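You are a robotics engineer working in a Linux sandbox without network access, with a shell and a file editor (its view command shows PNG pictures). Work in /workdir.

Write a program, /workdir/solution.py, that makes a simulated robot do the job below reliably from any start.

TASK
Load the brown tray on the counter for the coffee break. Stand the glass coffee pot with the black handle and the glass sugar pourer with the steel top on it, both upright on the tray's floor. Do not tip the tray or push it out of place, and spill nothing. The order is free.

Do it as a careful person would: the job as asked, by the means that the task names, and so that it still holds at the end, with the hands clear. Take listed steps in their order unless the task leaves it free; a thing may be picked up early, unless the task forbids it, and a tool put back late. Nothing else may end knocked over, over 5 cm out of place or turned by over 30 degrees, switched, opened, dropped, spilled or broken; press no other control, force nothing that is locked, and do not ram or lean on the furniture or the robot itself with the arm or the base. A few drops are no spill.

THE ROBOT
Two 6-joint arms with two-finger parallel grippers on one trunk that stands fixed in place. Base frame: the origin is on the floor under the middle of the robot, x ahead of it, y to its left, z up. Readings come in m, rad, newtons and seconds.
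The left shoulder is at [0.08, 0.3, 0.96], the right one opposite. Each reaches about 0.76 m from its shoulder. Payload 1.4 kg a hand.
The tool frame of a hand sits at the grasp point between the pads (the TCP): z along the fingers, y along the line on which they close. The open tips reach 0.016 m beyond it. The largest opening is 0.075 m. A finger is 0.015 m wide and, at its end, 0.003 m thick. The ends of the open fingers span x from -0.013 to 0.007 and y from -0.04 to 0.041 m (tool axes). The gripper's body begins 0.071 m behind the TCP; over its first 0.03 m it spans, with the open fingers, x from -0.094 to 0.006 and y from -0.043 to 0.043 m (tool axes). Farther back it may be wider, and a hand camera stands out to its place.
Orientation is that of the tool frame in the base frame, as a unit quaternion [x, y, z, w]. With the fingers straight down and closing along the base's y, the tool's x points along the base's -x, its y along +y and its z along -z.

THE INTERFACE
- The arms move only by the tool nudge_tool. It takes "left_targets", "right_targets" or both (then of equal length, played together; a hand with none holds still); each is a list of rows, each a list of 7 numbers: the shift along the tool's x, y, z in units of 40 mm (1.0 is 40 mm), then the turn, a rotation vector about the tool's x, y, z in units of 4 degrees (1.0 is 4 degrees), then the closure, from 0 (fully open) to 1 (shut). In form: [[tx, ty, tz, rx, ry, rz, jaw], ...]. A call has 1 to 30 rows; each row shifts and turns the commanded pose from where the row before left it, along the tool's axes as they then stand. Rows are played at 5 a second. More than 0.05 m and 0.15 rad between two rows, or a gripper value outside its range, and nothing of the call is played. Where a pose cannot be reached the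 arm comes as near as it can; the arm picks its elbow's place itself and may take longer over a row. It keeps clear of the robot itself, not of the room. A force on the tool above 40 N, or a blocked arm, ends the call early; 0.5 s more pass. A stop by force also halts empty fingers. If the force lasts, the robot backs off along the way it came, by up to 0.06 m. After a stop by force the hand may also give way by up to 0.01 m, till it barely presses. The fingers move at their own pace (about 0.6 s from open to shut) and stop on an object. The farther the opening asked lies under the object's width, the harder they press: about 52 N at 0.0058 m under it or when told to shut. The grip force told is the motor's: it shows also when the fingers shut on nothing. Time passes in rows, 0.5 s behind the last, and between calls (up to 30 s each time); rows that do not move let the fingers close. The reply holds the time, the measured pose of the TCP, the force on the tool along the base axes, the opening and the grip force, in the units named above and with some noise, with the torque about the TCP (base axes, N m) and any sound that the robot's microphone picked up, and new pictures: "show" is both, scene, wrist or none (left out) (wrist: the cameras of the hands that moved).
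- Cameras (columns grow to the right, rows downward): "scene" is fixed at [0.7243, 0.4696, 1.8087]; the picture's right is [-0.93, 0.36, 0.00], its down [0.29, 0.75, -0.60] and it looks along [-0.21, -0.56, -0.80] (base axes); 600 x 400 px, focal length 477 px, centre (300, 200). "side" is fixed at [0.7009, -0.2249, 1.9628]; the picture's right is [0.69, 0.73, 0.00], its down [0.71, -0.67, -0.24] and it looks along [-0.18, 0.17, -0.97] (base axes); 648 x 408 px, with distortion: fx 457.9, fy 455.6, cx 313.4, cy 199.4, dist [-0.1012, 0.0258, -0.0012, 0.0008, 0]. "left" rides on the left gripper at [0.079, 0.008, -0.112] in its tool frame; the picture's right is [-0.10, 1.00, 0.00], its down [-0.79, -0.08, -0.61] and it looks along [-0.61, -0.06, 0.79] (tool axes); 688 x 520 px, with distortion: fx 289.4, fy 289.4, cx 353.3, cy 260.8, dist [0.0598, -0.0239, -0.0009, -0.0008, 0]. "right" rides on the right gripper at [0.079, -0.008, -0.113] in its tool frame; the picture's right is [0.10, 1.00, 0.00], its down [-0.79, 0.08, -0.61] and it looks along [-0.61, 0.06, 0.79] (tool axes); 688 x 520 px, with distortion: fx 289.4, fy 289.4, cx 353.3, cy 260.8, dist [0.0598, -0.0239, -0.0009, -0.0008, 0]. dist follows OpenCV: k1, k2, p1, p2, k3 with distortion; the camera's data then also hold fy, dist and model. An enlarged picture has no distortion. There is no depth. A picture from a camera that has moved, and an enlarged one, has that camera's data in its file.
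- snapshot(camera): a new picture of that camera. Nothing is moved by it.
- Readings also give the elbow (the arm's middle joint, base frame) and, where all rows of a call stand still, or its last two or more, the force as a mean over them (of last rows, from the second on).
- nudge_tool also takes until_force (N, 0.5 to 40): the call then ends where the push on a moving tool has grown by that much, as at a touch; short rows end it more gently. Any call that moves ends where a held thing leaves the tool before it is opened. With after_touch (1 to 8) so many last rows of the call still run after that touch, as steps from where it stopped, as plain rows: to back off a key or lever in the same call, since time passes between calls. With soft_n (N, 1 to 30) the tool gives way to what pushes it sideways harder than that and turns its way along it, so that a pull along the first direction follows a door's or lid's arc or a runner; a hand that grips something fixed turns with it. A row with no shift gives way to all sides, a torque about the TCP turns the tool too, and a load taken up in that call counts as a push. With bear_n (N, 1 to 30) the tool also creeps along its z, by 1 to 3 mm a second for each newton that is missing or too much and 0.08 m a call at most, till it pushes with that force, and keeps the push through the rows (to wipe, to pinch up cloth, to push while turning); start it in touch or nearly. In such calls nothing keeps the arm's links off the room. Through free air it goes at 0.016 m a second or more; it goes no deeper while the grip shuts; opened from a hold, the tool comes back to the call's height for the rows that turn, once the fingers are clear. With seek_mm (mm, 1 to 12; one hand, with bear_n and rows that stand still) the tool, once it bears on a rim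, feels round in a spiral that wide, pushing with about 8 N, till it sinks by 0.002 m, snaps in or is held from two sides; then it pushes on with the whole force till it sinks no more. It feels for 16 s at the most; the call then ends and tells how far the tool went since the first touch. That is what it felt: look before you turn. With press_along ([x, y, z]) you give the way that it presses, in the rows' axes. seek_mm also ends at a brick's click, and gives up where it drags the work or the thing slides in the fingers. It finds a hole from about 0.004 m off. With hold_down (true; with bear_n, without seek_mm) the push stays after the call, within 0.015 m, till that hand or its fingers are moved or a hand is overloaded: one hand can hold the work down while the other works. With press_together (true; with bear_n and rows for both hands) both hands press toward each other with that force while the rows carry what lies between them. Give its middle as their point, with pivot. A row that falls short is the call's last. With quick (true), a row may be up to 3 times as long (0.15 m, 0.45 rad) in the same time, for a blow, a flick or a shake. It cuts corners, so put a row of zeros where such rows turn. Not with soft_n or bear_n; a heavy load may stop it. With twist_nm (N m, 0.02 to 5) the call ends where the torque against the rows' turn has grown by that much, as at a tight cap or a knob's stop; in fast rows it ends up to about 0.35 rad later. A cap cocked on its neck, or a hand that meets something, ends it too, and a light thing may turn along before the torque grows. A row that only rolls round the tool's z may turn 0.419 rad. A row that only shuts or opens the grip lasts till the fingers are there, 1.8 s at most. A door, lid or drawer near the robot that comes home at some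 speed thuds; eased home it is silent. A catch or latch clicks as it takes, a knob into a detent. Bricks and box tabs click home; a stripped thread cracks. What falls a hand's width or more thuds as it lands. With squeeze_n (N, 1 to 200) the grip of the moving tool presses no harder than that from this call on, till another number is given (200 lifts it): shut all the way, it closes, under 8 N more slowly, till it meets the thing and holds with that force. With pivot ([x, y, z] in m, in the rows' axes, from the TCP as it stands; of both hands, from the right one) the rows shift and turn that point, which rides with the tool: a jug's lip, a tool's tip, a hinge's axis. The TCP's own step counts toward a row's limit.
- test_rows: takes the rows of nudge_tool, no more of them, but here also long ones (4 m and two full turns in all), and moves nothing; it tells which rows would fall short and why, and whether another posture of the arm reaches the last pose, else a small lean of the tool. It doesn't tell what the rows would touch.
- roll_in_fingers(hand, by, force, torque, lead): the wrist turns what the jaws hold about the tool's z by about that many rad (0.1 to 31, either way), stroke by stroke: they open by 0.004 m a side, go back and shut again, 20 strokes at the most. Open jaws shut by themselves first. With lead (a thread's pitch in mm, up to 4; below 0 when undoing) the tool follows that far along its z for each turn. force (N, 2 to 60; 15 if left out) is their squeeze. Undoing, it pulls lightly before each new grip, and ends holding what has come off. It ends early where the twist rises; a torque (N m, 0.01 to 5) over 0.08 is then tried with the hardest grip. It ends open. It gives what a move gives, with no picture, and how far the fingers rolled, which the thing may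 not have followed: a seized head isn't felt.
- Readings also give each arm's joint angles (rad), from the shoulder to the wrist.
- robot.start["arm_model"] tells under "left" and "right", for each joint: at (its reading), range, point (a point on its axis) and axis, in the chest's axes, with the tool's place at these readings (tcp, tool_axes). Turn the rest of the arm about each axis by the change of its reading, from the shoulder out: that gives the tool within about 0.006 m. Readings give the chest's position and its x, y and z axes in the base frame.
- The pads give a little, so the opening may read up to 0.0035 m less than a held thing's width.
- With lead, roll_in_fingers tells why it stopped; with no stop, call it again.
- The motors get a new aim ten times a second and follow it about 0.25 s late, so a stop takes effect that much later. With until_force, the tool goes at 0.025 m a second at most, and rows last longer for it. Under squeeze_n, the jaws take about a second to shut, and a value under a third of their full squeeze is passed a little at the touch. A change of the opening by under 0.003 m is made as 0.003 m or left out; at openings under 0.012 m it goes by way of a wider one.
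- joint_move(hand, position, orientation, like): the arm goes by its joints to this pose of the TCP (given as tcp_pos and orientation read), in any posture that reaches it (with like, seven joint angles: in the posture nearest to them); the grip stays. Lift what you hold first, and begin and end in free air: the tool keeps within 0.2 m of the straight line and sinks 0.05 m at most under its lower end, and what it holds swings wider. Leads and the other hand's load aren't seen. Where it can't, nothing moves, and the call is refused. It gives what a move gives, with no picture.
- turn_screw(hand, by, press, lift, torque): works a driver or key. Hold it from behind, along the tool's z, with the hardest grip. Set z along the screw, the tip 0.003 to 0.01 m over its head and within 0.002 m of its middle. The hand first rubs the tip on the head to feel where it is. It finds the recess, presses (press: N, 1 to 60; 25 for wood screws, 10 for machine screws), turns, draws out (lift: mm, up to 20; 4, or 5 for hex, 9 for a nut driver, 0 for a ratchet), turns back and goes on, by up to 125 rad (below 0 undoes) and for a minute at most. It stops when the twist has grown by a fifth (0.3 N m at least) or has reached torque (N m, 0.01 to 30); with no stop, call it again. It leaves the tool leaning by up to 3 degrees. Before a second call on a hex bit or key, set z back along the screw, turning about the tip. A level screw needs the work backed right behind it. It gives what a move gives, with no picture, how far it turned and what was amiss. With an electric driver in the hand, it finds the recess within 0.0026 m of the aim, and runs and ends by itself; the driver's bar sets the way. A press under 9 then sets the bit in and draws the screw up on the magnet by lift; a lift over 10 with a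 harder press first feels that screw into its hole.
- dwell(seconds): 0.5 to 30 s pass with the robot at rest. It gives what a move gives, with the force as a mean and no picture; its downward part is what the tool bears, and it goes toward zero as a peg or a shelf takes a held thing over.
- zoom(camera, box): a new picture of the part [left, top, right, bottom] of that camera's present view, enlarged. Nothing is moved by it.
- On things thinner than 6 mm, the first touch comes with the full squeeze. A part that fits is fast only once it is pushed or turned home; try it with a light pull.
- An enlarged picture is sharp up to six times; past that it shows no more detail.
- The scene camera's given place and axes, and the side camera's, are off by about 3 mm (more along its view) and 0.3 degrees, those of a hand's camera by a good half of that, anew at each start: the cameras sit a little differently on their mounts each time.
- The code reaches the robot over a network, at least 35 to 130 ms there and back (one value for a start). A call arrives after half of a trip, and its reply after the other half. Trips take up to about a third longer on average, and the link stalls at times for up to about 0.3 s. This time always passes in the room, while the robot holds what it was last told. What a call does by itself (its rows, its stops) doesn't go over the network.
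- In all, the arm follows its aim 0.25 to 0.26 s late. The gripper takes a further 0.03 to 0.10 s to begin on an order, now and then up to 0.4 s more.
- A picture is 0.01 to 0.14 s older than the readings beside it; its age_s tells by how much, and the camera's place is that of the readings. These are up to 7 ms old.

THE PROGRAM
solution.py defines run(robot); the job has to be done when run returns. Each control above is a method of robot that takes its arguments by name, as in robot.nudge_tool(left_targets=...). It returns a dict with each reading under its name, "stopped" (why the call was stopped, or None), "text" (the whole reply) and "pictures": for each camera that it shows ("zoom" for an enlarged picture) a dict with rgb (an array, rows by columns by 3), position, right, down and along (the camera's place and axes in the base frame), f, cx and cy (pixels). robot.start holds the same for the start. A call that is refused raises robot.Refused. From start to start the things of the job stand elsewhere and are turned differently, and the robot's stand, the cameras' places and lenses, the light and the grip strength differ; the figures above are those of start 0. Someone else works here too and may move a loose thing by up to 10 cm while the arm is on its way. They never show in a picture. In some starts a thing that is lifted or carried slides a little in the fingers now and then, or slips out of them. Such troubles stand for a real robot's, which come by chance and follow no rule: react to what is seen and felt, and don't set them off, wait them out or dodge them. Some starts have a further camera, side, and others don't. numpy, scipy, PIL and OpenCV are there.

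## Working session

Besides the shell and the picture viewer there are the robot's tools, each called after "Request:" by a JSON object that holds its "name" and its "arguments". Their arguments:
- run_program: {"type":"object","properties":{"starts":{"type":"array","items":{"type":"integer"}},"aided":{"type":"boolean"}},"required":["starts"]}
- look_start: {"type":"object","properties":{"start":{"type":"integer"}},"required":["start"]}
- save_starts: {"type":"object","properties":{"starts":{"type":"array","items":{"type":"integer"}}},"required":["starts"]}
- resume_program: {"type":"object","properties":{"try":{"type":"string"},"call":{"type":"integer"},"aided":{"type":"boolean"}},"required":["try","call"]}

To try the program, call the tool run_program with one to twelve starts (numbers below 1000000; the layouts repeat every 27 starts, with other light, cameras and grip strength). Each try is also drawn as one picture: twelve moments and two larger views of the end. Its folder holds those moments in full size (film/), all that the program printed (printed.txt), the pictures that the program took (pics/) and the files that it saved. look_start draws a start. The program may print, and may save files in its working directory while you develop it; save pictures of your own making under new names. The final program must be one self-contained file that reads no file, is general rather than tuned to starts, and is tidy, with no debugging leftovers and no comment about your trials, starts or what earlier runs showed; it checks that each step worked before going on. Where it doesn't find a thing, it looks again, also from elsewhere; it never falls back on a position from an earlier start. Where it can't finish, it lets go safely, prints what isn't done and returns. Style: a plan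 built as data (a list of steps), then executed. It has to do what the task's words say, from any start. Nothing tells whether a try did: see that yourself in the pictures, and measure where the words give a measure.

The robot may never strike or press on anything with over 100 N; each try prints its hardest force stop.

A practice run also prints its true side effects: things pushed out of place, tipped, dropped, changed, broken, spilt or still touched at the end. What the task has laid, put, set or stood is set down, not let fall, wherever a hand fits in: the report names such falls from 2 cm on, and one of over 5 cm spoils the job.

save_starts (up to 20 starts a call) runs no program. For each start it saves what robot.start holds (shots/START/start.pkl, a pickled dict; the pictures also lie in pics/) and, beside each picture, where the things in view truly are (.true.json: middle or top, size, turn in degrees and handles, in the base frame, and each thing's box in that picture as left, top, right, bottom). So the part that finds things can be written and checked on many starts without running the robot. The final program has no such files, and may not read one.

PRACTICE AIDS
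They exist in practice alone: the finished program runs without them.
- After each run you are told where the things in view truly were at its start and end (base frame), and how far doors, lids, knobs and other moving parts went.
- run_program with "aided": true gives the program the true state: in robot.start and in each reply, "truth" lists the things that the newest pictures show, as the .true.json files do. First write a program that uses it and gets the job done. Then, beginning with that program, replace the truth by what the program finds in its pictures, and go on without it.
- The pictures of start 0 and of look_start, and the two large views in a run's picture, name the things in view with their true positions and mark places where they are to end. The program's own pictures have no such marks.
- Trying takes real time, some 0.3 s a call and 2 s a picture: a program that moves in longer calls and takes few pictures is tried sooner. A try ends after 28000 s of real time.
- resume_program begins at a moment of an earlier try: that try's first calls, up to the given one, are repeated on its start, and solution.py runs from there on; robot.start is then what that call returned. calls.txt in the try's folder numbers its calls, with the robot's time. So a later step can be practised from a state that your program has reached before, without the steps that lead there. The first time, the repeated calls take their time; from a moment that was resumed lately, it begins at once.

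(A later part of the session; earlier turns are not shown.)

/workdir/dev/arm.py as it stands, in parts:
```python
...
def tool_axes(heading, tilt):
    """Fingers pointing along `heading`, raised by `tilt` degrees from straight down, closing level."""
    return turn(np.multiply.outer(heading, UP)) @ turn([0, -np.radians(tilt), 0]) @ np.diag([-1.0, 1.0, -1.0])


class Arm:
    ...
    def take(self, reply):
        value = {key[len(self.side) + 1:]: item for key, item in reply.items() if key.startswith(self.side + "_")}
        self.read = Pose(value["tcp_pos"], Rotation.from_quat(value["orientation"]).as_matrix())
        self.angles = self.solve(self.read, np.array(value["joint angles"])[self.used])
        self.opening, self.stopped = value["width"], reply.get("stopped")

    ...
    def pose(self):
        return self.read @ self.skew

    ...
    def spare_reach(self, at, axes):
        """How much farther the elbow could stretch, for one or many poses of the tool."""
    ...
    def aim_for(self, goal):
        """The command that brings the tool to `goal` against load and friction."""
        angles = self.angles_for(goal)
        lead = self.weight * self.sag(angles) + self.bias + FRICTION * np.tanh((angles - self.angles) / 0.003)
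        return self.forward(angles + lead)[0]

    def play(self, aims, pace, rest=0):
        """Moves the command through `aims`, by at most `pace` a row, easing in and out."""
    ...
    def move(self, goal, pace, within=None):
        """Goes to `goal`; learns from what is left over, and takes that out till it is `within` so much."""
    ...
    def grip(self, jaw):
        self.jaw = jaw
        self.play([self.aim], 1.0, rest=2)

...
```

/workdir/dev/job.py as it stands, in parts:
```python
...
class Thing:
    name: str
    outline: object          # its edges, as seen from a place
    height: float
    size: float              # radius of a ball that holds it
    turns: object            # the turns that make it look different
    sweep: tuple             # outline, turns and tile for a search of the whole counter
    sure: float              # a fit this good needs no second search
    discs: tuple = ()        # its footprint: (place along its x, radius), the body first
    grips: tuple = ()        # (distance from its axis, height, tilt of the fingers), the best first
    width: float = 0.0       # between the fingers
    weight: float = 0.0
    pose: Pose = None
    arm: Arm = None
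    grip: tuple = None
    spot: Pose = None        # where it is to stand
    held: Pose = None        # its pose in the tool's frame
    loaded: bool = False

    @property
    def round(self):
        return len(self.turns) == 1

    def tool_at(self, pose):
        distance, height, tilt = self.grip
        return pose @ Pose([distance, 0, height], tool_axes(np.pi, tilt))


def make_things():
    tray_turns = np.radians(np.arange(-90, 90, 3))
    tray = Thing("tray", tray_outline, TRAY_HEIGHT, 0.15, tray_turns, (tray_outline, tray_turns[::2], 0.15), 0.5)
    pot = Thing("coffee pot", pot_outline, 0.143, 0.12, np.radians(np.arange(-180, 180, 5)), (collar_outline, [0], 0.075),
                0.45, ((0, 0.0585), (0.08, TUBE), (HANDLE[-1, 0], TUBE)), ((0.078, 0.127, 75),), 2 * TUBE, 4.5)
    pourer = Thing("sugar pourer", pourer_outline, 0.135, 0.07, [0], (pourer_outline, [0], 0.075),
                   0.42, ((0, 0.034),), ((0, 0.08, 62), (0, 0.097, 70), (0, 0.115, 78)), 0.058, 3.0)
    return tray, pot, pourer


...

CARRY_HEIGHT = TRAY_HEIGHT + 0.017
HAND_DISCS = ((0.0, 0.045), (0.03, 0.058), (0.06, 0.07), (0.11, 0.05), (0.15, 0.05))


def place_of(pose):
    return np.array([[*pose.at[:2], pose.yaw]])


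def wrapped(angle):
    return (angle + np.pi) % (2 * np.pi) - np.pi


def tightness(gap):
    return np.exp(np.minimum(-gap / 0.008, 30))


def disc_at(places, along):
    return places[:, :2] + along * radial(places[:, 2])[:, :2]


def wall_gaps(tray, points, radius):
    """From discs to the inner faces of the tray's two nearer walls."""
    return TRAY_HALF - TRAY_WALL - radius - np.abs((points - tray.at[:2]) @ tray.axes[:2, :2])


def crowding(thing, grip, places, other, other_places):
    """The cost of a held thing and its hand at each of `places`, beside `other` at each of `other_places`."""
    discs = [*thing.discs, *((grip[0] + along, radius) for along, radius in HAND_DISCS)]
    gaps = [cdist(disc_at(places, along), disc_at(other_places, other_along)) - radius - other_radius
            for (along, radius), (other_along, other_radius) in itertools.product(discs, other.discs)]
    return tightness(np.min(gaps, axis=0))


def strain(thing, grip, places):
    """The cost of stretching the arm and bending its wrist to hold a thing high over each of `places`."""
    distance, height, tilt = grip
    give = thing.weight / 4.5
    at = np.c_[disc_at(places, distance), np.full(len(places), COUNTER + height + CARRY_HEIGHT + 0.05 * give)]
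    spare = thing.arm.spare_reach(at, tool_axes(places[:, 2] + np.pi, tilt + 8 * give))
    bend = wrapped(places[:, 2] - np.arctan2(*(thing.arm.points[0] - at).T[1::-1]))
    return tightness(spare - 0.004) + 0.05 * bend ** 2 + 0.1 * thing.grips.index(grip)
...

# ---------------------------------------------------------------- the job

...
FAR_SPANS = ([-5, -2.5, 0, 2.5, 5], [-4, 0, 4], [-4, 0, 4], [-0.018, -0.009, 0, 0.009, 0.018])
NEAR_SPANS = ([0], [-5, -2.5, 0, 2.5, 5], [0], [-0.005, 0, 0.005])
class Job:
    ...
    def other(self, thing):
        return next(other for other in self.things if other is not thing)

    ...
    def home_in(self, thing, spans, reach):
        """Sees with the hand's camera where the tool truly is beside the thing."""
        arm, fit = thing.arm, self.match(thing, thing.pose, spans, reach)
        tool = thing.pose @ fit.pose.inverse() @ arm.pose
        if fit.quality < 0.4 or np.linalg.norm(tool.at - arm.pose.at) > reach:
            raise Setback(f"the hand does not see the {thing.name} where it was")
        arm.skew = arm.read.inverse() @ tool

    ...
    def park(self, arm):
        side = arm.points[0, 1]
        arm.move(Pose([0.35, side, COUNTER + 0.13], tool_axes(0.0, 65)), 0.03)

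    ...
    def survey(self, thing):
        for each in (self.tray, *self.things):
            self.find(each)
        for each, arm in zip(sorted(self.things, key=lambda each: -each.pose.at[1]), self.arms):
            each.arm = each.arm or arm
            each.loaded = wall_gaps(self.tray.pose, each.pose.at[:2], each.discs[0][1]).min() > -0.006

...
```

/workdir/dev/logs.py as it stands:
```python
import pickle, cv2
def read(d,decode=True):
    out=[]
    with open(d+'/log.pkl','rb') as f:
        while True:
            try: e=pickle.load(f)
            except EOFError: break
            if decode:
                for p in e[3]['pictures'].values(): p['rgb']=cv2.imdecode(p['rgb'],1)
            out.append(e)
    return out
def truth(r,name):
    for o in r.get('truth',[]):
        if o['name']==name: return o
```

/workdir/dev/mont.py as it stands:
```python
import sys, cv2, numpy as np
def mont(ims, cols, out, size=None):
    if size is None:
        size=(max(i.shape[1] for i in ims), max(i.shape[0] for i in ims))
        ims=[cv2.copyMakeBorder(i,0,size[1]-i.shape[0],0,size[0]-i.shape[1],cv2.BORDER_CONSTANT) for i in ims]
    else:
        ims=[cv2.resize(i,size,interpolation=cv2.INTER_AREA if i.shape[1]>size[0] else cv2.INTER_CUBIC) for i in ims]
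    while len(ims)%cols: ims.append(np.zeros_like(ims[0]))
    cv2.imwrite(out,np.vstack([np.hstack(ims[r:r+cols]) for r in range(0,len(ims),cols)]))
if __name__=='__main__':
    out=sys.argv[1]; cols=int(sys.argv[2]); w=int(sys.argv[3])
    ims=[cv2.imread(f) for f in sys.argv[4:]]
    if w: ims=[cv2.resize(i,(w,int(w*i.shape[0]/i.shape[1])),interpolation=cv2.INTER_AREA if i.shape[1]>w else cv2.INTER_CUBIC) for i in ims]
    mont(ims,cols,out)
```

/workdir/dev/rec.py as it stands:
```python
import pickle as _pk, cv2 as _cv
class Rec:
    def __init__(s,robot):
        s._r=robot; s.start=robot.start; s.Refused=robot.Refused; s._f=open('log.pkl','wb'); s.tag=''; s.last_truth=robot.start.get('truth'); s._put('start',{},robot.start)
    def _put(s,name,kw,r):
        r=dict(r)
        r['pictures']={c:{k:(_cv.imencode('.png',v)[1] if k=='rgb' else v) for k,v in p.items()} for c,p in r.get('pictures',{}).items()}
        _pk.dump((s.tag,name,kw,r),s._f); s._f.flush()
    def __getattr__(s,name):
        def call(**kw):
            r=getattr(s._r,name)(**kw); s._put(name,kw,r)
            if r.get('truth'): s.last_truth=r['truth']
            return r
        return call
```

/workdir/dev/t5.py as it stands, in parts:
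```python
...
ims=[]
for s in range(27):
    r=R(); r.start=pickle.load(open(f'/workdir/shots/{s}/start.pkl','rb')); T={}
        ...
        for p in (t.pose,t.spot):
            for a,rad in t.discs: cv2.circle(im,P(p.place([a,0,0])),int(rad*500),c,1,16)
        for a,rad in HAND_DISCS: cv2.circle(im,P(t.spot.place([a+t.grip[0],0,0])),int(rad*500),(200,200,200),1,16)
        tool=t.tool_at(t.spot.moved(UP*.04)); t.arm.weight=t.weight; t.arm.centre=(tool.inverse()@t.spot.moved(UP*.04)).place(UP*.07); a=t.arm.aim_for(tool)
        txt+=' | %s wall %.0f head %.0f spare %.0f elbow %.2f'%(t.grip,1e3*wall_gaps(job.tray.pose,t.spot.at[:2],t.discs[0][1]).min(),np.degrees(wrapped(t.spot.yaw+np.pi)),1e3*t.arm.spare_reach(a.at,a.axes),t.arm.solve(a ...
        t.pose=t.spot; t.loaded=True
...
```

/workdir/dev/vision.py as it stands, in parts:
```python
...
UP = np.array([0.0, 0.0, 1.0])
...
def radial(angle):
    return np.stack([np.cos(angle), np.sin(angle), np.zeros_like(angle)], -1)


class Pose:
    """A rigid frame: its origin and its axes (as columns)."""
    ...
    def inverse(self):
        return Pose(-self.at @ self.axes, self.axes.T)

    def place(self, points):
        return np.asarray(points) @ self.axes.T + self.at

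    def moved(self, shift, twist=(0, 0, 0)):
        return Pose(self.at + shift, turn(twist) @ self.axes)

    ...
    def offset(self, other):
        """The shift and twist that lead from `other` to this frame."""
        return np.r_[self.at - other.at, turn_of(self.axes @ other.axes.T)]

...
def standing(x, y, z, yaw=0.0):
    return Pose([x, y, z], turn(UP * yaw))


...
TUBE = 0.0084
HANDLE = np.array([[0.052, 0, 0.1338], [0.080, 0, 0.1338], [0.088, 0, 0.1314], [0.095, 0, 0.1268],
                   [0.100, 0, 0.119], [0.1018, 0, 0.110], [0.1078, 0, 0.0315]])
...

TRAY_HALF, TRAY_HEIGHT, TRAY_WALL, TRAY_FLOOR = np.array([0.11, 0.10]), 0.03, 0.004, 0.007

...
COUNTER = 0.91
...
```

View /workdir/view/plan.png

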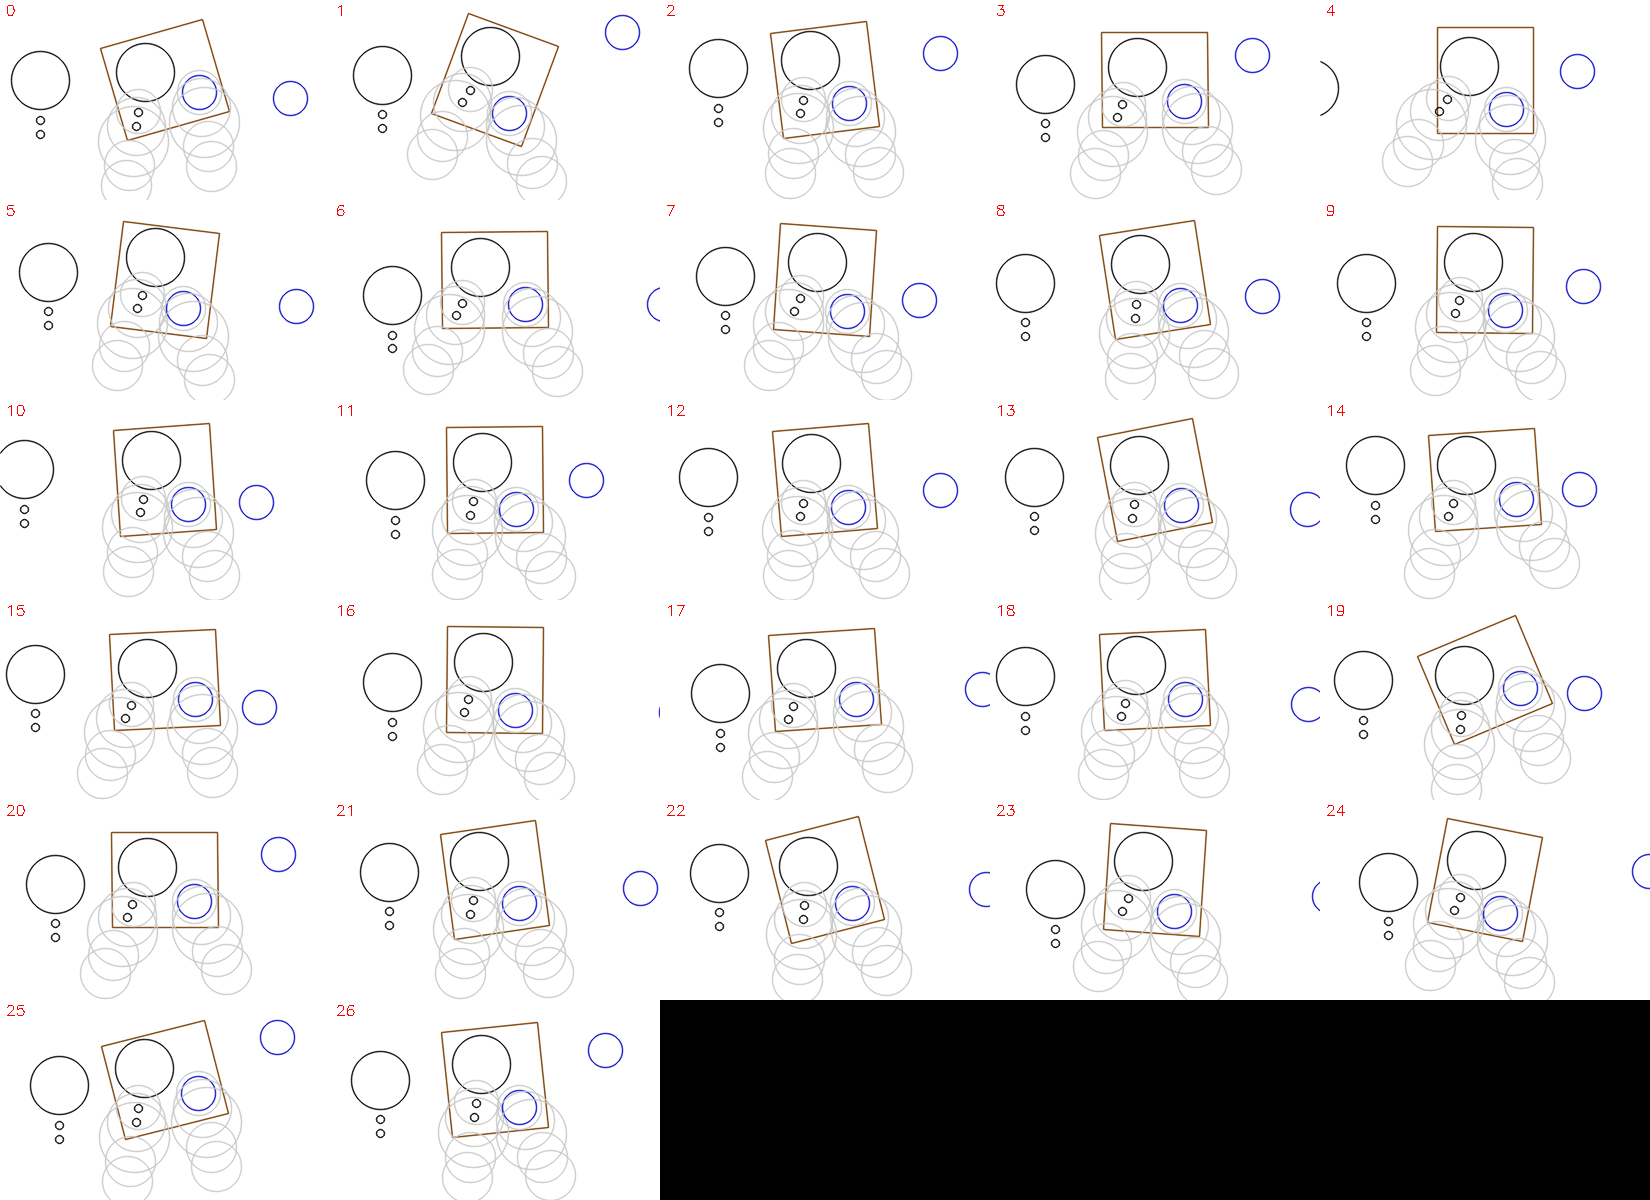

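```bash
cd /workdir/dev; python3 - <<'E'
s=open('job.py').read()
a=s.index('CARRY_HEIGHT = '); b=s.index('# ---------------------------------------------------------------- the job')
new='''CARRY_HEIGHT = TRAY_HEIGHT + 0.017
HAND_DISCS = [(back, side * across, radius) for side in (1, -1) for back, across, radius in
              ((-0.008, 0.036, 0.008), (0.012, 0.04, 0.011), (0.035, 0.046, 0.014), (0.06, 0.053, 0.018))]
HAND_DISCS += [(0.1, 0, 0.05), (0.15, 0, 0.05)]
WALL_GAPS = np.array([0.01, 0.013, 0.016, 0.019, 0.023, 0.028, 0.035])


def place_of(pose):
    return np.array([[*pose.at[:2], pose.yaw]])


def wrapped(angle):
    return (angle + np.pi) % (2 * np.pi) - np.pi


def tightness(gap):
    return np.exp(np.minimum(-gap / 0.005, 30))


def disc_at(places, along, across=0.0):
    return places[:, :2] + (along * radial(places[:, 2]) + across * radial(places[:, 2] + np.pi / 2))[:, :2]


def wall_gaps(tray, points, radius):
    """From discs to the inner faces of the tray's two nearer walls."""
    return TRAY_HALF - TRAY_WALL - radius - np.abs((points - tray.at[:2]) @ tray.axes[:2, :2])


def crowding(thing, grip, places, other, other_places):
    """The cost of a held thing and its hand at each of `places`, beside `other` at each of `other_places`."""
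    discs = [*thing.discs, *((grip[0] + back, across, radius) for back, across, radius in HAND_DISCS)]
    gap = np.inf
    for mine, theirs in itertools.product(discs, other.discs):
        gap = np.minimum(gap, cdist(disc_at(places, *mine[:2]), disc_at(other_places, *theirs[:2])) - mine[2] - theirs[2])
    return tightness(gap - 0.003)


def strain(thing, grip, places):
    """The cost of stretching the arm and bending its wrist to hold a thing high over each of `places`."""
    distance, height, tilt = grip
    give = thing.weight / 4.5
    at = np.c_[disc_at(places, distance), np.full(len(places), COUNTER + height + CARRY_HEIGHT + 0.05 * give)]
    spare = thing.arm.spare_reach(at, tool_axes(places[:, 2] + np.pi, tilt + 8 * give))
    bend = wrapped(places[:, 2] - np.arctan2(*(thing.arm.points[0] - at).T[1::-1]))
    return tightness(spare - 0.008) + 0.1 * bend ** 2 + 0.1 * thing.grips.index(grip)


def yaws_for(thing, xy):
    """Turns of a thing at `xy` that point its grip roughly at its arm."""
    return np.arctan2(*(thing.arm.points[0, :2] - xy)[::-1]) + np.radians(np.arange(-35, 36, 7))


def spots(thing, grip, tray, start):
    """The likelier places in the tray for a thing that comes from `start`, and their costs."""
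    rows = (np.r_[half - WALL_GAPS, WALL_GAPS - half] for half in TRAY_HALF - TRAY_WALL - thing.radius)
    grid = tray.at[:2] + np.array(list(itertools.product(*rows))) @ tray.axes[:2, :2].T
    places = np.array([[*xy, yaw] for xy, yaw in itertools.product(grid, yaws_for(thing, tray.at[:2]))])
    cost = tightness(wall_gaps(tray, places[:, :2], thing.radius)).sum(1) + strain(thing, grip, places)
    if not thing.round:
        along, _, radius = thing.discs[-1]
        inside = wall_gaps(tray, disc_at(places, along), radius).min(1)
        cost += tightness(np.maximum(inside, -inside - TRAY_WALL - 2 * radius)) + 0.25 * (inside < 0)
    cost += 0.3 * np.linalg.norm(places[:, :2] - start[:, :2], axis=1)
    keep = cost < cost.min() + 1.0
    return places[keep], cost[keep]


def best_spot(thing, grip, start, tray, other):
    """The cost and place in the tray that suit a thing coming from `start`, with room left for `other`."""
    places, cost = spots(thing, grip, tray, start)
    way = np.c_[places[:, :2] - start[:, :2], wrapped(places[:, 2] - start[:, 2])]
    cost += np.max([crowding(thing, grip, start + share * way, other, place_of(other.pose))[:, 0]
                    for share in np.linspace(0.125, 1, 8)], axis=0)
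    if not other.loaded:
        theirs, their_cost = spots(other, other.grips[-1], tray, place_of(other.pose))
        cost += (their_cost[:, None] + crowding(other, other.grips[-1], theirs, thing, places)).min(0)
    return cost.min(), places[cost.argmin()]


'''
s=s[:a]+new+s[b:]
s=s.replace("((0, 0.0585), (0.08, TUBE), (HANDLE[-1, 0], TUBE))","((0, 0, 0.0585), (0.08, 0, TUBE), (HANDLE[-1, 0], 0, TUBE))").replace("((0, 0.034),)","((0, 0, 0.034),)")
s=s.replace("each.discs[0][1]","each.radius").replace("(place along its x, radius)","(x, y, radius)").replace('''    def tool_at(self''','''    @property
    def radius(self):
        return self.discs[0][2]

    def tool_at(self''')
open('job.py','w').write(s)
t=open('t5.py').read()
t=t.replace("for a,rad in t.discs","for a,_,rad in t.discs").replace("for a,rad in HAND_DISCS: cv2.circle(im,P(t.spot.place([a+t.grip[0],0,0]))","for a,b,rad in HAND_DISCS: cv2.circle(im,P(t.spot.place([a+t.grip[0],b,0]))").replace("t.discs[0][1]","t.radius").replace("range(27)","(0,1,4,5,7,10,14,19,24,25)")
open('t5.py','w').write(t)
E
python3 t5.py
```

```text
0  | (0.078, 0.127, 75) wall 16 head -12 spare 21 elbow 0.81 | (0, 0.08, 62) wall 16 head 31 spare 47 elbow 1.10 gap 18 0.3s
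1  | (0.078, 0.127, 75) wall 16 head -38 spare 78 elbow 1.35 | (0, 0.08, 62) wall 13 head 25 spare 107 elbow 1.55 gap 20 0.7s
4  | (0.078, 0.127, 75) wall 10 head -27 spare 29 elbow 0.92 | (0, 0.115, 78) wall 10 head 43 spare 16 elbow 0.74 gap 33 0.2s
5  | (0.078, 0.127, 75) wall 16 head -28 spare 66 elbow 1.26 | (0, 0.08, 62) wall 16 head 20 spare 129 elbow 1.68 gap 18 0.6s
7  | (0.078, 0.127, 75) wall 16 head -25 spare 114 elbow 1.59 | (0, 0.08, 62) wall 16 head 31 spare 74 elbow 1.32 gap 18 0.5s
10  | (0.078, 0.127, 75) wall 16 head -14 spare 62 elbow 1.23 | (0, 0.08, 62) wall 16 head 21 spare 126 elbow 1.67 gap 18 0.6s
14  | (0.078, 0.127, 75) wall 13 head -20 spare 136 elbow 1.73 | (0, 0.08, 62) wall 16 head 31 spare 89 elbow 1.43 gap 18 0.5s
19  | (0.078, 0.127, 75) wall 16 head -7 spare 100 elbow 1.50 | (0, 0.08, 62) wall 16 head 34 spare 61 elbow 1.22 gap 16 0.5s
24  | (0.078, 0.127, 75) wall 16 head -32 spare 67 elbow 1.27 | (0, 0.08, 62) wall 16 head 23 spare 100 elbow 1.51 gap 18 0.6s
25  | (0.078, 0.127, 75) wall 13 head -11 spare 64 elbow 1.25 | (0, 0.097, 70) wall 16 head 29 spare 98 elbow 1.49 gap 18 0.5s
```

View /workdir/view/plan.png

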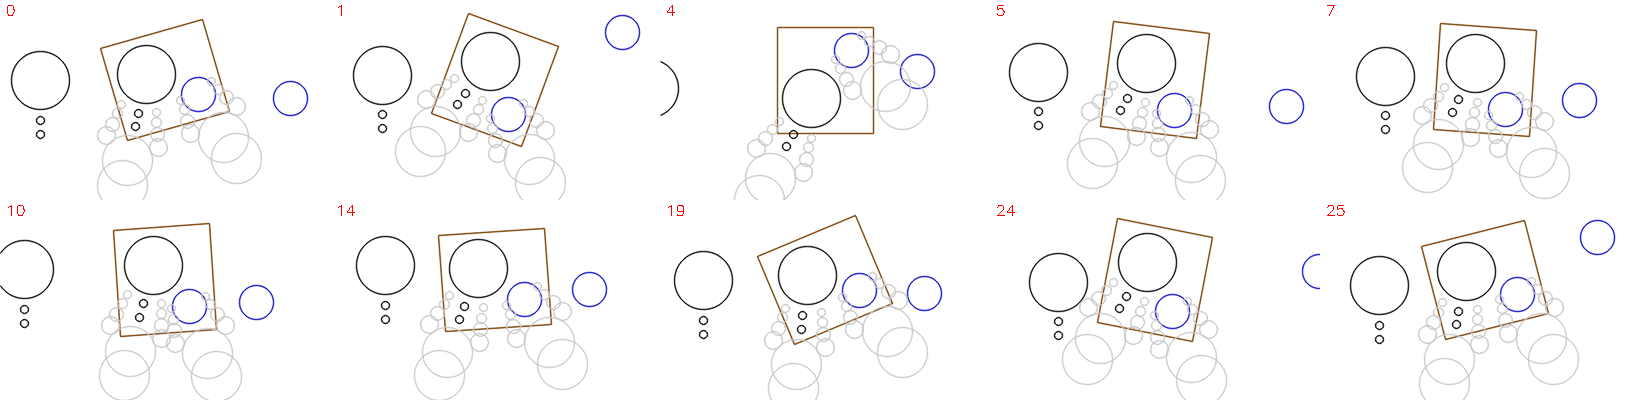

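```bash
cd /workdir/dev; cat > trailer.py <<'E'


# ======== development wrapper ========
np.set_printoptions(precision=1,suppress=True,linewidth=220)
_U=np.array([1e3,1e3,1e3,57.3,57.3,57.3])
_N={'tray':'fruit tray','coffee pot':'glass carafe','sugar pourer':'sugar pourer'}
_log=open('diag.txt','w'); _T={}
def _say(*a): print(*a,file=_log,flush=True)
def _true(job,thing):
    for o in job.robot.last_truth or []: _T[o['name']]=o
    o=_T.get(_N[thing.name])
    if not o: return None,None
    y=np.radians(o['yaw']); c=np.array(o['centre'])
    if o['name']=='glass carafe': c=c-.03*radial(np.array(y))
    return standing(c[0],c[1],c[2]-thing.height/2,y),o
def _err(job,thing,pose):
    t,o=_true(job,thing)
    if t is None or pose is None: return '' if pose is None else 'at %s yaw %.0f lean %.1f'%(pose.at*1e3,np.degrees(pose.yaw),np.degrees(pose.lean))
    return 'err %s yaw %.1f lean %.1f/%d foot %.3f'%((pose.at-t.at)*1e3,0 if thing.round else np.degrees(wrapped(2*(pose.yaw-t.yaw))/2),np.degrees(pose.lean),o['tilt'],o['foot_top_z'][0])
def _wrap(cls,name,after):
    f=getattr(cls,name)
    def g(self,*a,**k):
        r=f(self,*a,**k); after(self,r,*a); return r
    g.__name__=name; setattr(cls,name,g)
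_ms=match_standing; _q=[]
def match_standing(*a):
    r=_ms(*a); _q.append(round(float(r.quality),2)); return r
def _sight(j,r,t,*a):
    _say('   sight',t.name,_q,_err(j,t,r.pose)); _q.clear()
_wrap(Job,'sight',_sight)
_wrap(Job,'match',lambda j,r,t,g,*a:_say('   match q %.2f'%r.quality,r.pose.offset(g)*_U,'w %.4f'%t.arm.opening,_err(j,t,r.pose) if t.held else 'skew %s'%(t.arm.pose.offset(t.arm.read)*_U)))
_wrap(Arm,'move',lambda s,r,g,*a:_say('   move miss',g.offset(s.pose)*_U,'W %.1f'%s.weight,'lag',(s.aim.offset(s.read)*_U)[[2,4]],'#%d'%s.robot.n))
def _step(name):
    f=getattr(Job,name)
    def g(self,t):
        _say(name.upper(),t.name if t else '','#%d'%self.robot.n); self.robot.tag=name+' '+(t.name if t else '')
        try: r=f(self,t)
        except Setback as s:
            _say('  SETBACK',s,_err(self,t,t.pose) if t else ''); raise
        if name=='choose': _say('   grip',t.grip,'spot',t.spot.at*1e3,'%.0f'%np.degrees(t.spot.yaw))
        if name in('set_down','let_go') and t.spot: _say('   vs spot',_err(self,t,t.spot))
        return r
    g.__name__=name; setattr(Job,name,g)
for _n in 'survey choose approach grasp lift carry line_up set_down let_go confirm recover'.split(): _step(_n)
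_run=run
def run(robot):
    _run(Rec(robot))
E
sed -i "s/s.tag=''; /s.tag=''; s.n=0; /; s/r=getattr(s._r,name)(\*\*kw); /r=getattr(s._r,name)(**kw); s.n+=1; /" rec.py
cat > build.sh <<'E'
#!/bin/bash
cd /workdir/dev
if [ "$1" = final ]; then cat vision.py arm.py job.py > ../solution.py; else cat vision.py arm.py job.py rec.py trailer.py $2 > ../solution.py; fi
python3 -m py_compile ../solution.py && rm -rf ../__pycache__
E
chmod +x build.sh; ./build.sh dev
```

```text
(no output)
```

Request:
{"name": "run_program", "arguments": {"starts": [5], "aided": true}}

```text
start 5: the program ran to its end; ended at 174 s after 112 calls; force stops 0; side effects: none; picture: runs/012_start5/film.png
truly, at the start (base frame, m): glass carafe middle [0.602, 0.14, 0.982], turned 180.0 degrees; fruit tray middle [0.616, -0.094, 0.925], turned -7.0 degrees; sugar pourer middle [0.564, -0.356, 0.977], turned -140.0 degrees; dishwasher start key middle [0.474, -0.156, 0.826], slid to -0.0 (shut 0.0, open 0.002); dishwasher cancel key middle [0.474, -0.086, 0.826], slid to -0.0 (shut 0.0, open 0.002)
truly, at the end (base frame, m): glass carafe middle [0.628, -0.065, 0.986], turned 151.0 degrees; fruit tray middle [0.616, -0.094, 0.925], turned -7.0 degrees; sugar pourer middle [0.553, -0.131, 0.981], turned -114.0 degrees; dishwasher start key middle [0.474, -0.156, 0.826], slid to -0.0 (shut 0.0, open 0.002); dishwasher cancel key middle [0.474, -0.086, 0.826], slid to -0.0 (shut 0.0, open 0.002)
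truly, parts that move: dishwasher start key slides from 0 (shut) to 2 (open) mm: -0 at the start, -0 to -0 on the way, -0 at the end; dishwasher cancel key slides from 0 (shut) to 2 (open) mm: -0 at the start, -0 to -0 on the way, -0 at the end; carafe brewer lid turns from 0 (shut) to 75 (open) degrees: -0 at the start, -0 to -0 on the way, -0 at the end; carafe brewer sixteen oz key slides from 0 (shut) to 2 (open) mm: -0 at the start, -0 to -0 on the way, -0 at the end; carafe brewer twenty-two oz key slides from 0 (shut) to 2 (open) mm: -0 at the start, -0 to -0 on the way, -0 at the end; pod brewer six oz key slides from 0 (shut) to 2 (open) mm: -0 at the start, -0 to -0 on the way, -0 at the end; pod brewer lid turns from 0 (shut) to 75 (open) degrees: -0 at the start, -0 to -0 on the way, -0 at the end; pod brewer eight oz key slides from 0 (shut) to 2 (open) mm: -0 at the start, -0 to -0 on the way, -0 at the end
Both things stand on the tray.
```

```bash
cat /workdir/runs/012_start5/diag.txt
```

```text
   move miss [-0.3 -0.8  0.3 -0.1 -0.3 -0.2] W 0.0 lag [ 4.2 -0.8] #1
   move miss [ 1.   0.4 -1.7 -0.1  0.4  0.1] W 0.0 lag [-2.  -0.2] #2
   move miss [ 0.4  0.5  0.4 -0.1 -0.5  0.1] W 0.0 lag [ 4.3 -0.9] #3
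   move miss [ 1.3 -0.5 -1.  -0.1 -0.1 -0.1] W 0.0 lag [-0.7 -0.7] #4
SURVEY  #4
   sight tray [0.75, 0.84] err [-2.   3.2  0. ] yaw 0.1 lean 0.7/0 foot 0.910
   sight coffee pot [0.69, 0.8] err [-4.6  1.2 -0.5] yaw 0.1 lean 0.3/0 foot 0.910
   sight sugar pourer [0.6, 0.58] err [-2.   5.5  0.5] yaw 0.0 lean 0.0/0 foot 0.910
CHOOSE coffee pot #13
   grip (0.078, 0.127, 75) spot [647.9 -73.2 917. ] 152
APPROACH coffee pot #13
   move miss [ 1.2  0.3  3.7 -0.2 -0.3  0.1] W 0.0 lag [ 4.5 -0.6] #14
   sight coffee pot [0.68, 0.8] err [-4.6  1.2 -0.5] yaw 0.0 lean 0.2/0 foot 0.910
   match q 0.74 [ 10.3  18.3 -37.6   2.3   4.6   1.3] w 0.0751 skew [0. 0. 0. 0. 0. 0.]
   move miss [-0.1 -0.4  0.   0.   0.  -0. ] W 0.0 lag [ 2.5 -0.5] #18
   sight coffee pot [0.61, 0.8] err [-4.6  1.2 -0.5] yaw 0.0 lean 0.3/0 foot 0.910
   match q 0.72 [-3.1 -1.4  0.1 -0.3  0.4 -0. ] w 0.0751 skew [-22.4  -8.3  22.9  -2.3  -4.7  -1.3]
   move miss [ 0.3 -0.9 -1.5 -0.1  0.2 -0.1] W 0.0 lag [-2.1  0.4] #22
   match q 0.57 [-1.6 -1.4 -1.5 -0.2 -0.1 -0.2] w 0.0751 skew [-20.   -7.5  22.   -2.   -5.   -1.3]
   move miss [ 0.4  1.  -0.1 -0.1 -0.1  0.3] W 0.0 lag [ 3.  -0.4] #26
   match q 0.56 [-0.8 -1.8  0.2  0.  -0.  -0.1] w 0.0751 skew [-18.1  -6.6  23.8  -1.8  -4.9  -1.1]
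GRASP coffee pot #27
   match q 0.58 [ 0.   0.8  0.7 -0.8  0.5 -0.8] w 0.0174 err [-3.   0.9  0.7] yaw 0.5 lean 1.0/1 foot 0.910
LIFT coffee pot #29
   match q 0.51 [-14.1   0.2  -5.9  -0.2   5.9   0.7] w 0.0174 err [-11.    2.1  -0.7] yaw 0.9 lean 7.2/7 foot 0.935
   move miss [ 0.8 -0.2  2.3 -0.3 -1.4 -0.3] W 5.7 lag [46.4 -8.1] #32
CARRY coffee pot #32
   move miss [ 0.4 -1.4 -4.8  0.2  0.3 -0.1] W 5.8 lag [39.  -6.9] #34
   match q 0.46 [-12.2   0.8  -6.    0.2   4.3  -0.2] w 0.0174 err [-8.8  3.2 -4.2] yaw -0.2 lean 4.0/4 foot 0.953
   move miss [ 1.2 -1.3 -5.2  0.3  0.1  0.2] W 6.0 lag [50.8 -8. ] #36
   match q 0.37 [-7.   2.8 -0.1  1.6  4.5  0.1] w 0.0171 err [-8.8  6.1 -2.3] yaw -0.8 lean 4.6/3 foot 0.959
   match q 0.28 [ 13.2  -6.6 -22.    1.5   5.5  -1. ] w 0.0171 err [ 11.4  -3.2 -24.1] yaw -1.9 lean 5.6/3 foot 0.959
   move miss [ 1.2 -0.4 -5.5  0.2  0.3  0.1] W 5.2 lag [42.  -6.3] #41
   match q 0.37 [-6.9  3.1 -3.4  1.4  3.4  0.1] w 0.0171 err [-5.   9.8 -2.9] yaw -0.2 lean 3.3/4 foot 0.956
   match q 0.37 [-6.8  3.2 -3.6  1.5  3.4  0.2] w 0.0171 err [-4.9  9.9 -3.1] yaw -0.1 lean 3.3/4 foot 0.956
LINE_UP coffee pot #43
   sight tray [0.7, 0.83] err [-2.3  2.1  0. ] yaw 0.3 lean 0.2/0 foot 0.910
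   sight coffee pot [0.64, 0.65] err [-3.6  5.6  0.5] yaw 0.7 lean 1.3/4 foot 0.955
SET_DOWN coffee pot #47
   move miss [ 1.4 -0.6 -3.6 -0.2 -0.1 -0. ] W 5.7 lag [47.2 -7.1] #49
   match q 0.43 [-6.8  3.4 -3.4  1.6  3.6  0.3] w 0.0171 err [-10.   10.2  -3.5] yaw 0.1 lean 4.1/4 foot 0.926
   match q 0.43 [-6.8  3.3 -3.4  1.6  3.6  0.3] w 0.0171 err [-10.   10.   -3.5] yaw 0.1 lean 4.1/5 foot 0.926
   match q 0.38 [-1.5  0.8 -0.4  0.2  0.3 -0. ] w 0.0171 err [-8.5  7.8 -5.8] yaw -0.3 lean 0.5/2 foot 0.913
   match q 0.42 [-0.7  0.1 -0.1  0.   0.1  0. ] w 0.0171 err [-7.6  7.1 -5.6] yaw -0.2 lean 0.2/2 foot 0.913
   vs spot err [-5.6  6.8  1.5] yaw -0.2 lean 0.0/2 foot 0.913
LET_GO coffee pot #54
   move miss [-0.5 -0.2 11.1 -0.6 -0.6  0. ] W 0.0 lag [ 4.2 -0.3] #56
   move miss [ 2.3 -0.9  7.   0.5 -0.6 -0.4] W 0.0 lag [ 3.4 -0.1] #57
   vs spot err [-6.4  6.3  2.5] yaw 0.8 lean 0.0/0 foot 0.914
CONFIRM coffee pot #57
SURVEY coffee pot #57
   sight tray [0.82, 0.85] err [-2.3  2.1  0. ] yaw 0.2 lean 0.3/0 foot 0.910
   sight coffee pot [0.75, 0.77] err [-2.7  6.3  2.5] yaw 0.3 lean 0.5/0 foot 0.914
   sight sugar pourer [0.61, 0.58] err [-2.   5.4  0.5] yaw 0.0 lean 0.0/0 foot 0.910
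CHOOSE sugar pourer #63
   grip (0, 0.08, 62) spot [ 553. -128.  917.] -159
APPROACH sugar pourer #63
   move miss [ 0.8  0.5  2.3  0.1  0.2 -0.2] W 0.0 lag [ 4.4 -0.6] #64
   sight sugar pourer [0.6, 0.56] err [-2.   5.4  0.5] yaw 0.0 lean 0.0/0 foot 0.910
   match q 0.62 [ 4.2 -4.9 15.  -3.1 -2.3 -0.2] w 0.0751 skew [0. 0. 0. 0. 0. 0.]
   move miss [-0.5 -0.1 -0.3 -0.1  0.2  0.2] W 0.0 lag [ 3.1 -0.4] #68
   sight sugar pourer [0.56, 0.55] err [-2.   5.5  0.5] yaw 0.0 lean 0.0/0 foot 0.910
   match q 0.69 [-0.5 -2.7  0.2 -0.1  0.4 -0.4] w 0.0751 skew [-0.6 -0.3 -9.7  3.1  2.3  0.2]
   move miss [-0.6 -0.2 -1.9 -0.1  0.2  0.1] W 0.0 lag [-1.8  0.5] #72
   match q 0.69 [-0.7 -6.6 -0.1 -0.2 -0.4 -0. ] w 0.0751 skew [ -0.8   1.9 -10.3   3.2   1.9   0.6]
   move miss [ 0.3 -0.6  2.3 -0.1 -0.3 -0.1] W 0.0 lag [ 8.9 -1. ] #77
   match q 0.71 [ 0.   0.6  0.9  0.   0.1 -0. ] w 0.0751 skew [  0.5   8.2 -10.3   3.4   2.4   0.6]
GRASP sugar pourer #78
   match q 0.75 [-0.   0.4 -0.4  0.1 -0.1 -0. ] w 0.0603 err [-2.   5.4 -0.5] yaw 0.0 lean 0.2/0 foot 0.910
LIFT sugar pourer #80
   match q 0.70 [ 0.2 -0.4  0.1 -0.   0.   0. ] w 0.0603 err [-5.8  5.9  1.6] yaw 0.0 lean 3.9/4 foot 0.935
   move miss [ 1.1 -0.4  0.3  0.1 -0.2 -0. ] W 7.1 lag [48.8 -8.8] #85
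CARRY sugar pourer #85
   move miss [-0.2  1.  -1.4  0.   0.1  0.2] W 6.7 lag [39.6 -7.5] #87
   match q 0.68 [-0.6  0.2 -0.4  0.2  0.2 -0. ] w 0.0603 err [-3.1  8.   0.6] yaw 0.0 lean 0.2/0 foot 0.957
   move miss [ 1.4 -0.2 -5.2 -0.2  0.6 -0.1] W 6.4 lag [41.7 -7.7] #89
   match q 0.66 [-0.7 -0.5  0.2 -0.3  0.6 -0. ] w 0.0603 err [-3.9  8.6  1. ] yaw 0.0 lean 0.1/1 foot 0.961
   move miss [ 2.1  1.4  0.6  0.1 -0.3  0. ] W 6.6 lag [44.2 -7.8] #91
   match q 0.74 [ 0.2  0.4  0.2  0.  -0.2  0. ] w 0.0603 err [-5.2  8.9  1. ] yaw 0.0 lean 0.0/0 foot 0.955
LINE_UP sugar pourer #92
   sight tray [0.74, 0.77] err [-2.5  2.1  0. ] yaw 0.3 lean 0.3/0 foot 0.910
   sight coffee pot [0.72, 0.63] err [-4.2  6.8  2.5] yaw 0.1 lean 0.1/0 foot 0.914
   sight sugar pourer [0.38, 0.47] err [-1.8  3.1  1. ] yaw 0.0 lean 0.6/0 foot 0.955
SET_DOWN sugar pourer #98
   move miss [ 0.4  1.4 -3.1  0.1  0.2  0.1] W 6.6 lag [34.6 -6.5] #100
   match q 0.73 [ 0.3  0.4 -0.4 -0.1 -0.2 -0. ] w 0.0603 err [-0.8  1.9  1.2] yaw 0.0 lean 0.4/1 foot 0.932
   match q 0.46 [ -1.9  -0.9 -11.8   0.4  -0.6  -0. ] w 0.0603 err [ -4.5   2.9 -14. ] yaw 0.0 lean 0.7/0 foot 0.914
   vs spot err [-0.   3.   2.5] yaw 0.0 lean 0.0/0 foot 0.914
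LET_GO sugar pourer #103
   move miss [ 1.3  0.1  7.9  0.2 -0.8  0.1] W 0.0 lag [-1.2  0.2] #105
   move miss [-0.4  1.  -0.5 -0.1 -0.   0.2] W 0.0 lag [-4.5  0.4] #106
   vs spot err [-0.   3.   3.5] yaw 0.0 lean 0.0/0 foot 0.914
CONFIRM sugar pourer #106
SURVEY sugar pourer #106
   sight tray [0.74, 0.81] err [-2.5  2.   0. ] yaw 0.3 lean 0.4/0 foot 0.910
   sight coffee pot [0.73, 0.7] err [-3.4  6.7  2.5] yaw 0.3 lean 0.2/0 foot 0.914
   sight sugar pourer [0.52, 0.58] err [-2.2  5.5  3.5] yaw 0.0 lean 0.2/0 foot 0.914
```

```bash
cd /workdir; cat > dev/show.py <<'E'
import sys; sys.path.insert(0,'/workdir/dev')
import logs, cv2, numpy as np
from mont import mont
L=logs.read(sys.argv[1]); ims=[]
for i in sys.argv[2:]:
    e=L[int(i)]
    for c,p in e[3]['pictures'].items():
        im=p['rgb'][:,:,::-1]
        if c in('left','right'): im=im[::-1,::-1][:,100:600]
        im=im.copy(); cv2.putText(im,f'{i} {e[0]}',(5,15),0,.5,(0,255,255)); ims.append(im)
mont(ims,3,'/workdir/view/p.png')
E
python3 dev/show.py runs/012_start5 29 31 50 46 101 103
```

```text
(no output)
```

View /workdir/view/p.png

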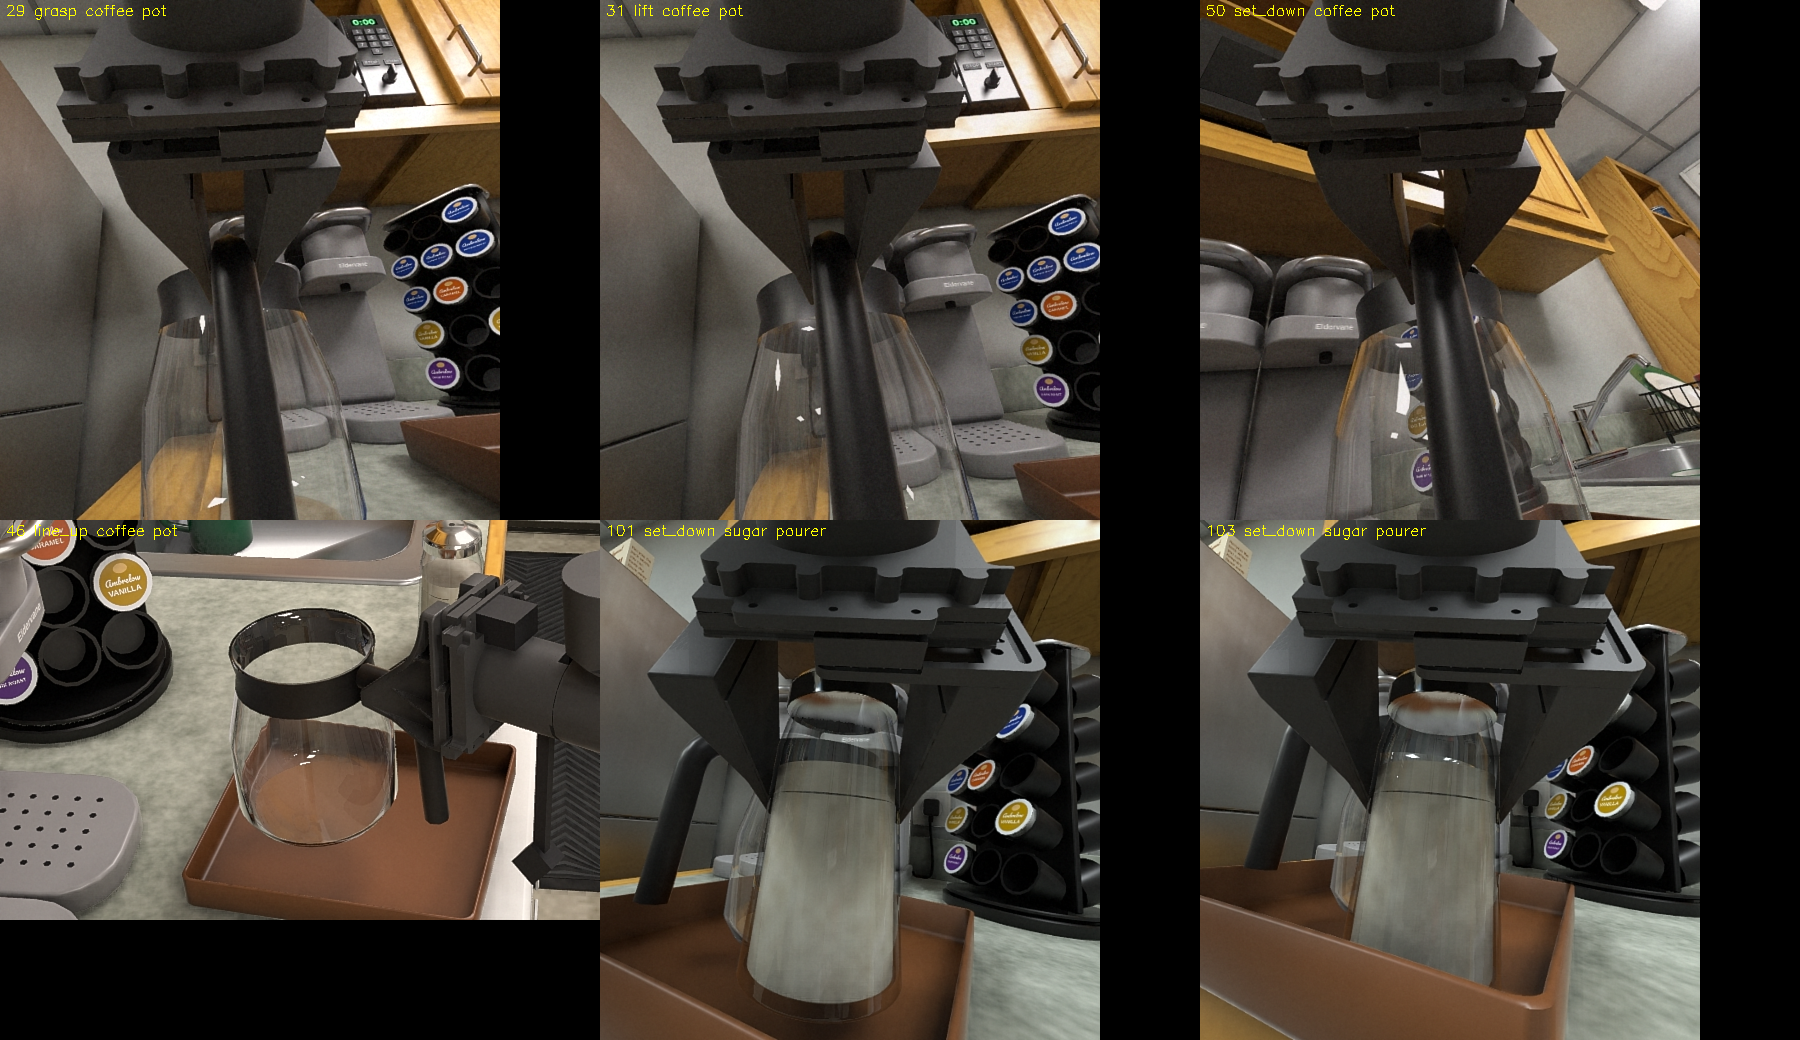

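```bash
cd /workdir/dev; sed -i 's/TRAY_FLOOR = np.array(\[0.11, 0.10\]), 0.03, 0.004, 0.007/TRAY_FLOOR = np.array([0.11, 0.10]), 0.03, 0.004, 0.004/' vision.py
sed -i 's/2 \* TUBE, 4.5)/2 * TUBE, 5.7)/; s/0.058, 3.0)/0.058, 6.5)/; s/give = thing.weight \/ 4.5/give = thing.weight \/ 6.0/' job.py
cat > exp1.py <<'E'

GRIPS=[(.080,.125,70),(.078,.127,75),(.072,.124,70),(.067,.122,65),(.068,.112,65),(.068,.120,80),(.076,.116,75),(.075,.105,75),(.086,.116,60),(.066,.130,60)]
def run(robot):
    robot=Rec(robot); job=Job(robot); pot=job.things[0]; arm=pot.arm=job.arms[0]
    arm.move(Pose([min(arm.pose.at[0], 0.36), arm.pose.at[1], COUNTER + 0.09], arm.pose.axes), 0.03); job.park(arm)
    first=True; out=open('res.txt','w')
    def tp():
        t,o=_true(job,pot); return standing(*t.at[:2],COUNTER,t.yaw),o
    for grip in GRIPS:
        pot.grip=grip; robot.tag=str(grip); _say('GRIP',grip)
        try:
            for back in ((.1,.05,.05,.02) if first else (.05,.02)):
                if first and back==.1: robot.snapshot(camera='scene')
                pot.pose=tp()[0]
                arm.move(pot.tool_at(pot.pose).moved(back*pot.pose.axes[:,0]),.025,.004); pot.pose=tp()[0]
                try: job.home_in(pot,FAR_SPANS if first else NEAR_SPANS,.06 if first else .02); first=False
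                except Setback: pass
            arm.move(pot.tool_at(pot.pose),.012,.0015)
            try: job.home_in(pot,NEAR_SPANS,.02)
            except Setback: pass
            arm.move(pot.tool_at(pot.pose),.012,.0015); p0=pot.pose
            pot.held=arm.pose.inverse()@pot.pose; arm.grip(1.0); g=arm.pose; p1=tp()[0]; pot.held=g.inverse()@p1
            txt='%s actual %s pushed %.0f w %.4f |'%(grip,(p1.inverse()@g).at*1e3,1e3*np.linalg.norm(p1.at-p0.at),arm.opening)
            robot.snapshot(camera='left')
            arm.centre=pot.held.place(UP*.07); arm.weight=5.7
            arm.play([arm.aim_for(g.moved(.003*UP)),arm.aim_for(g.moved(.03*UP))],.007); arm.move(g.moved(.03*UP),.005)
            for sq in (200,46,39,33,27,22,18,14):
                r=robot.nudge_tool(left_targets=[[0,0,0,0,0,0,1.0]]*4,squeeze_n=sq); arm.take(r); o=tp()[1]
                lean=np.degrees(arm.pose.offset(g)[3:]@p1.axes[:,1]*-1)
                txt+=' %.0fN:%.0f'%(r['left_finger_force'],o['tilt']-lean)
                if o['tilt']-lean>7 or r['stopped'] or arm.opening<.005: break
            txt+=' w %.4f'%arm.opening
            arm.weight=0; arm.play([arm.aim_for(g.moved(.002*UP))],.008)
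        except Setback as s: txt='%s SETBACK %s'%(grip,s)
        print(txt,file=out,flush=True)
        arm.weight=0; arm.jaw=0.0; pot.held=None; arm.take(robot.nudge_tool(left_targets=[[0,0,0,0,0,0,0.0]]*4,squeeze_n=200))
        if tp()[1]['tilt']>10: return
E
./build.sh dev exp1.py
```

```text
(no output)
```

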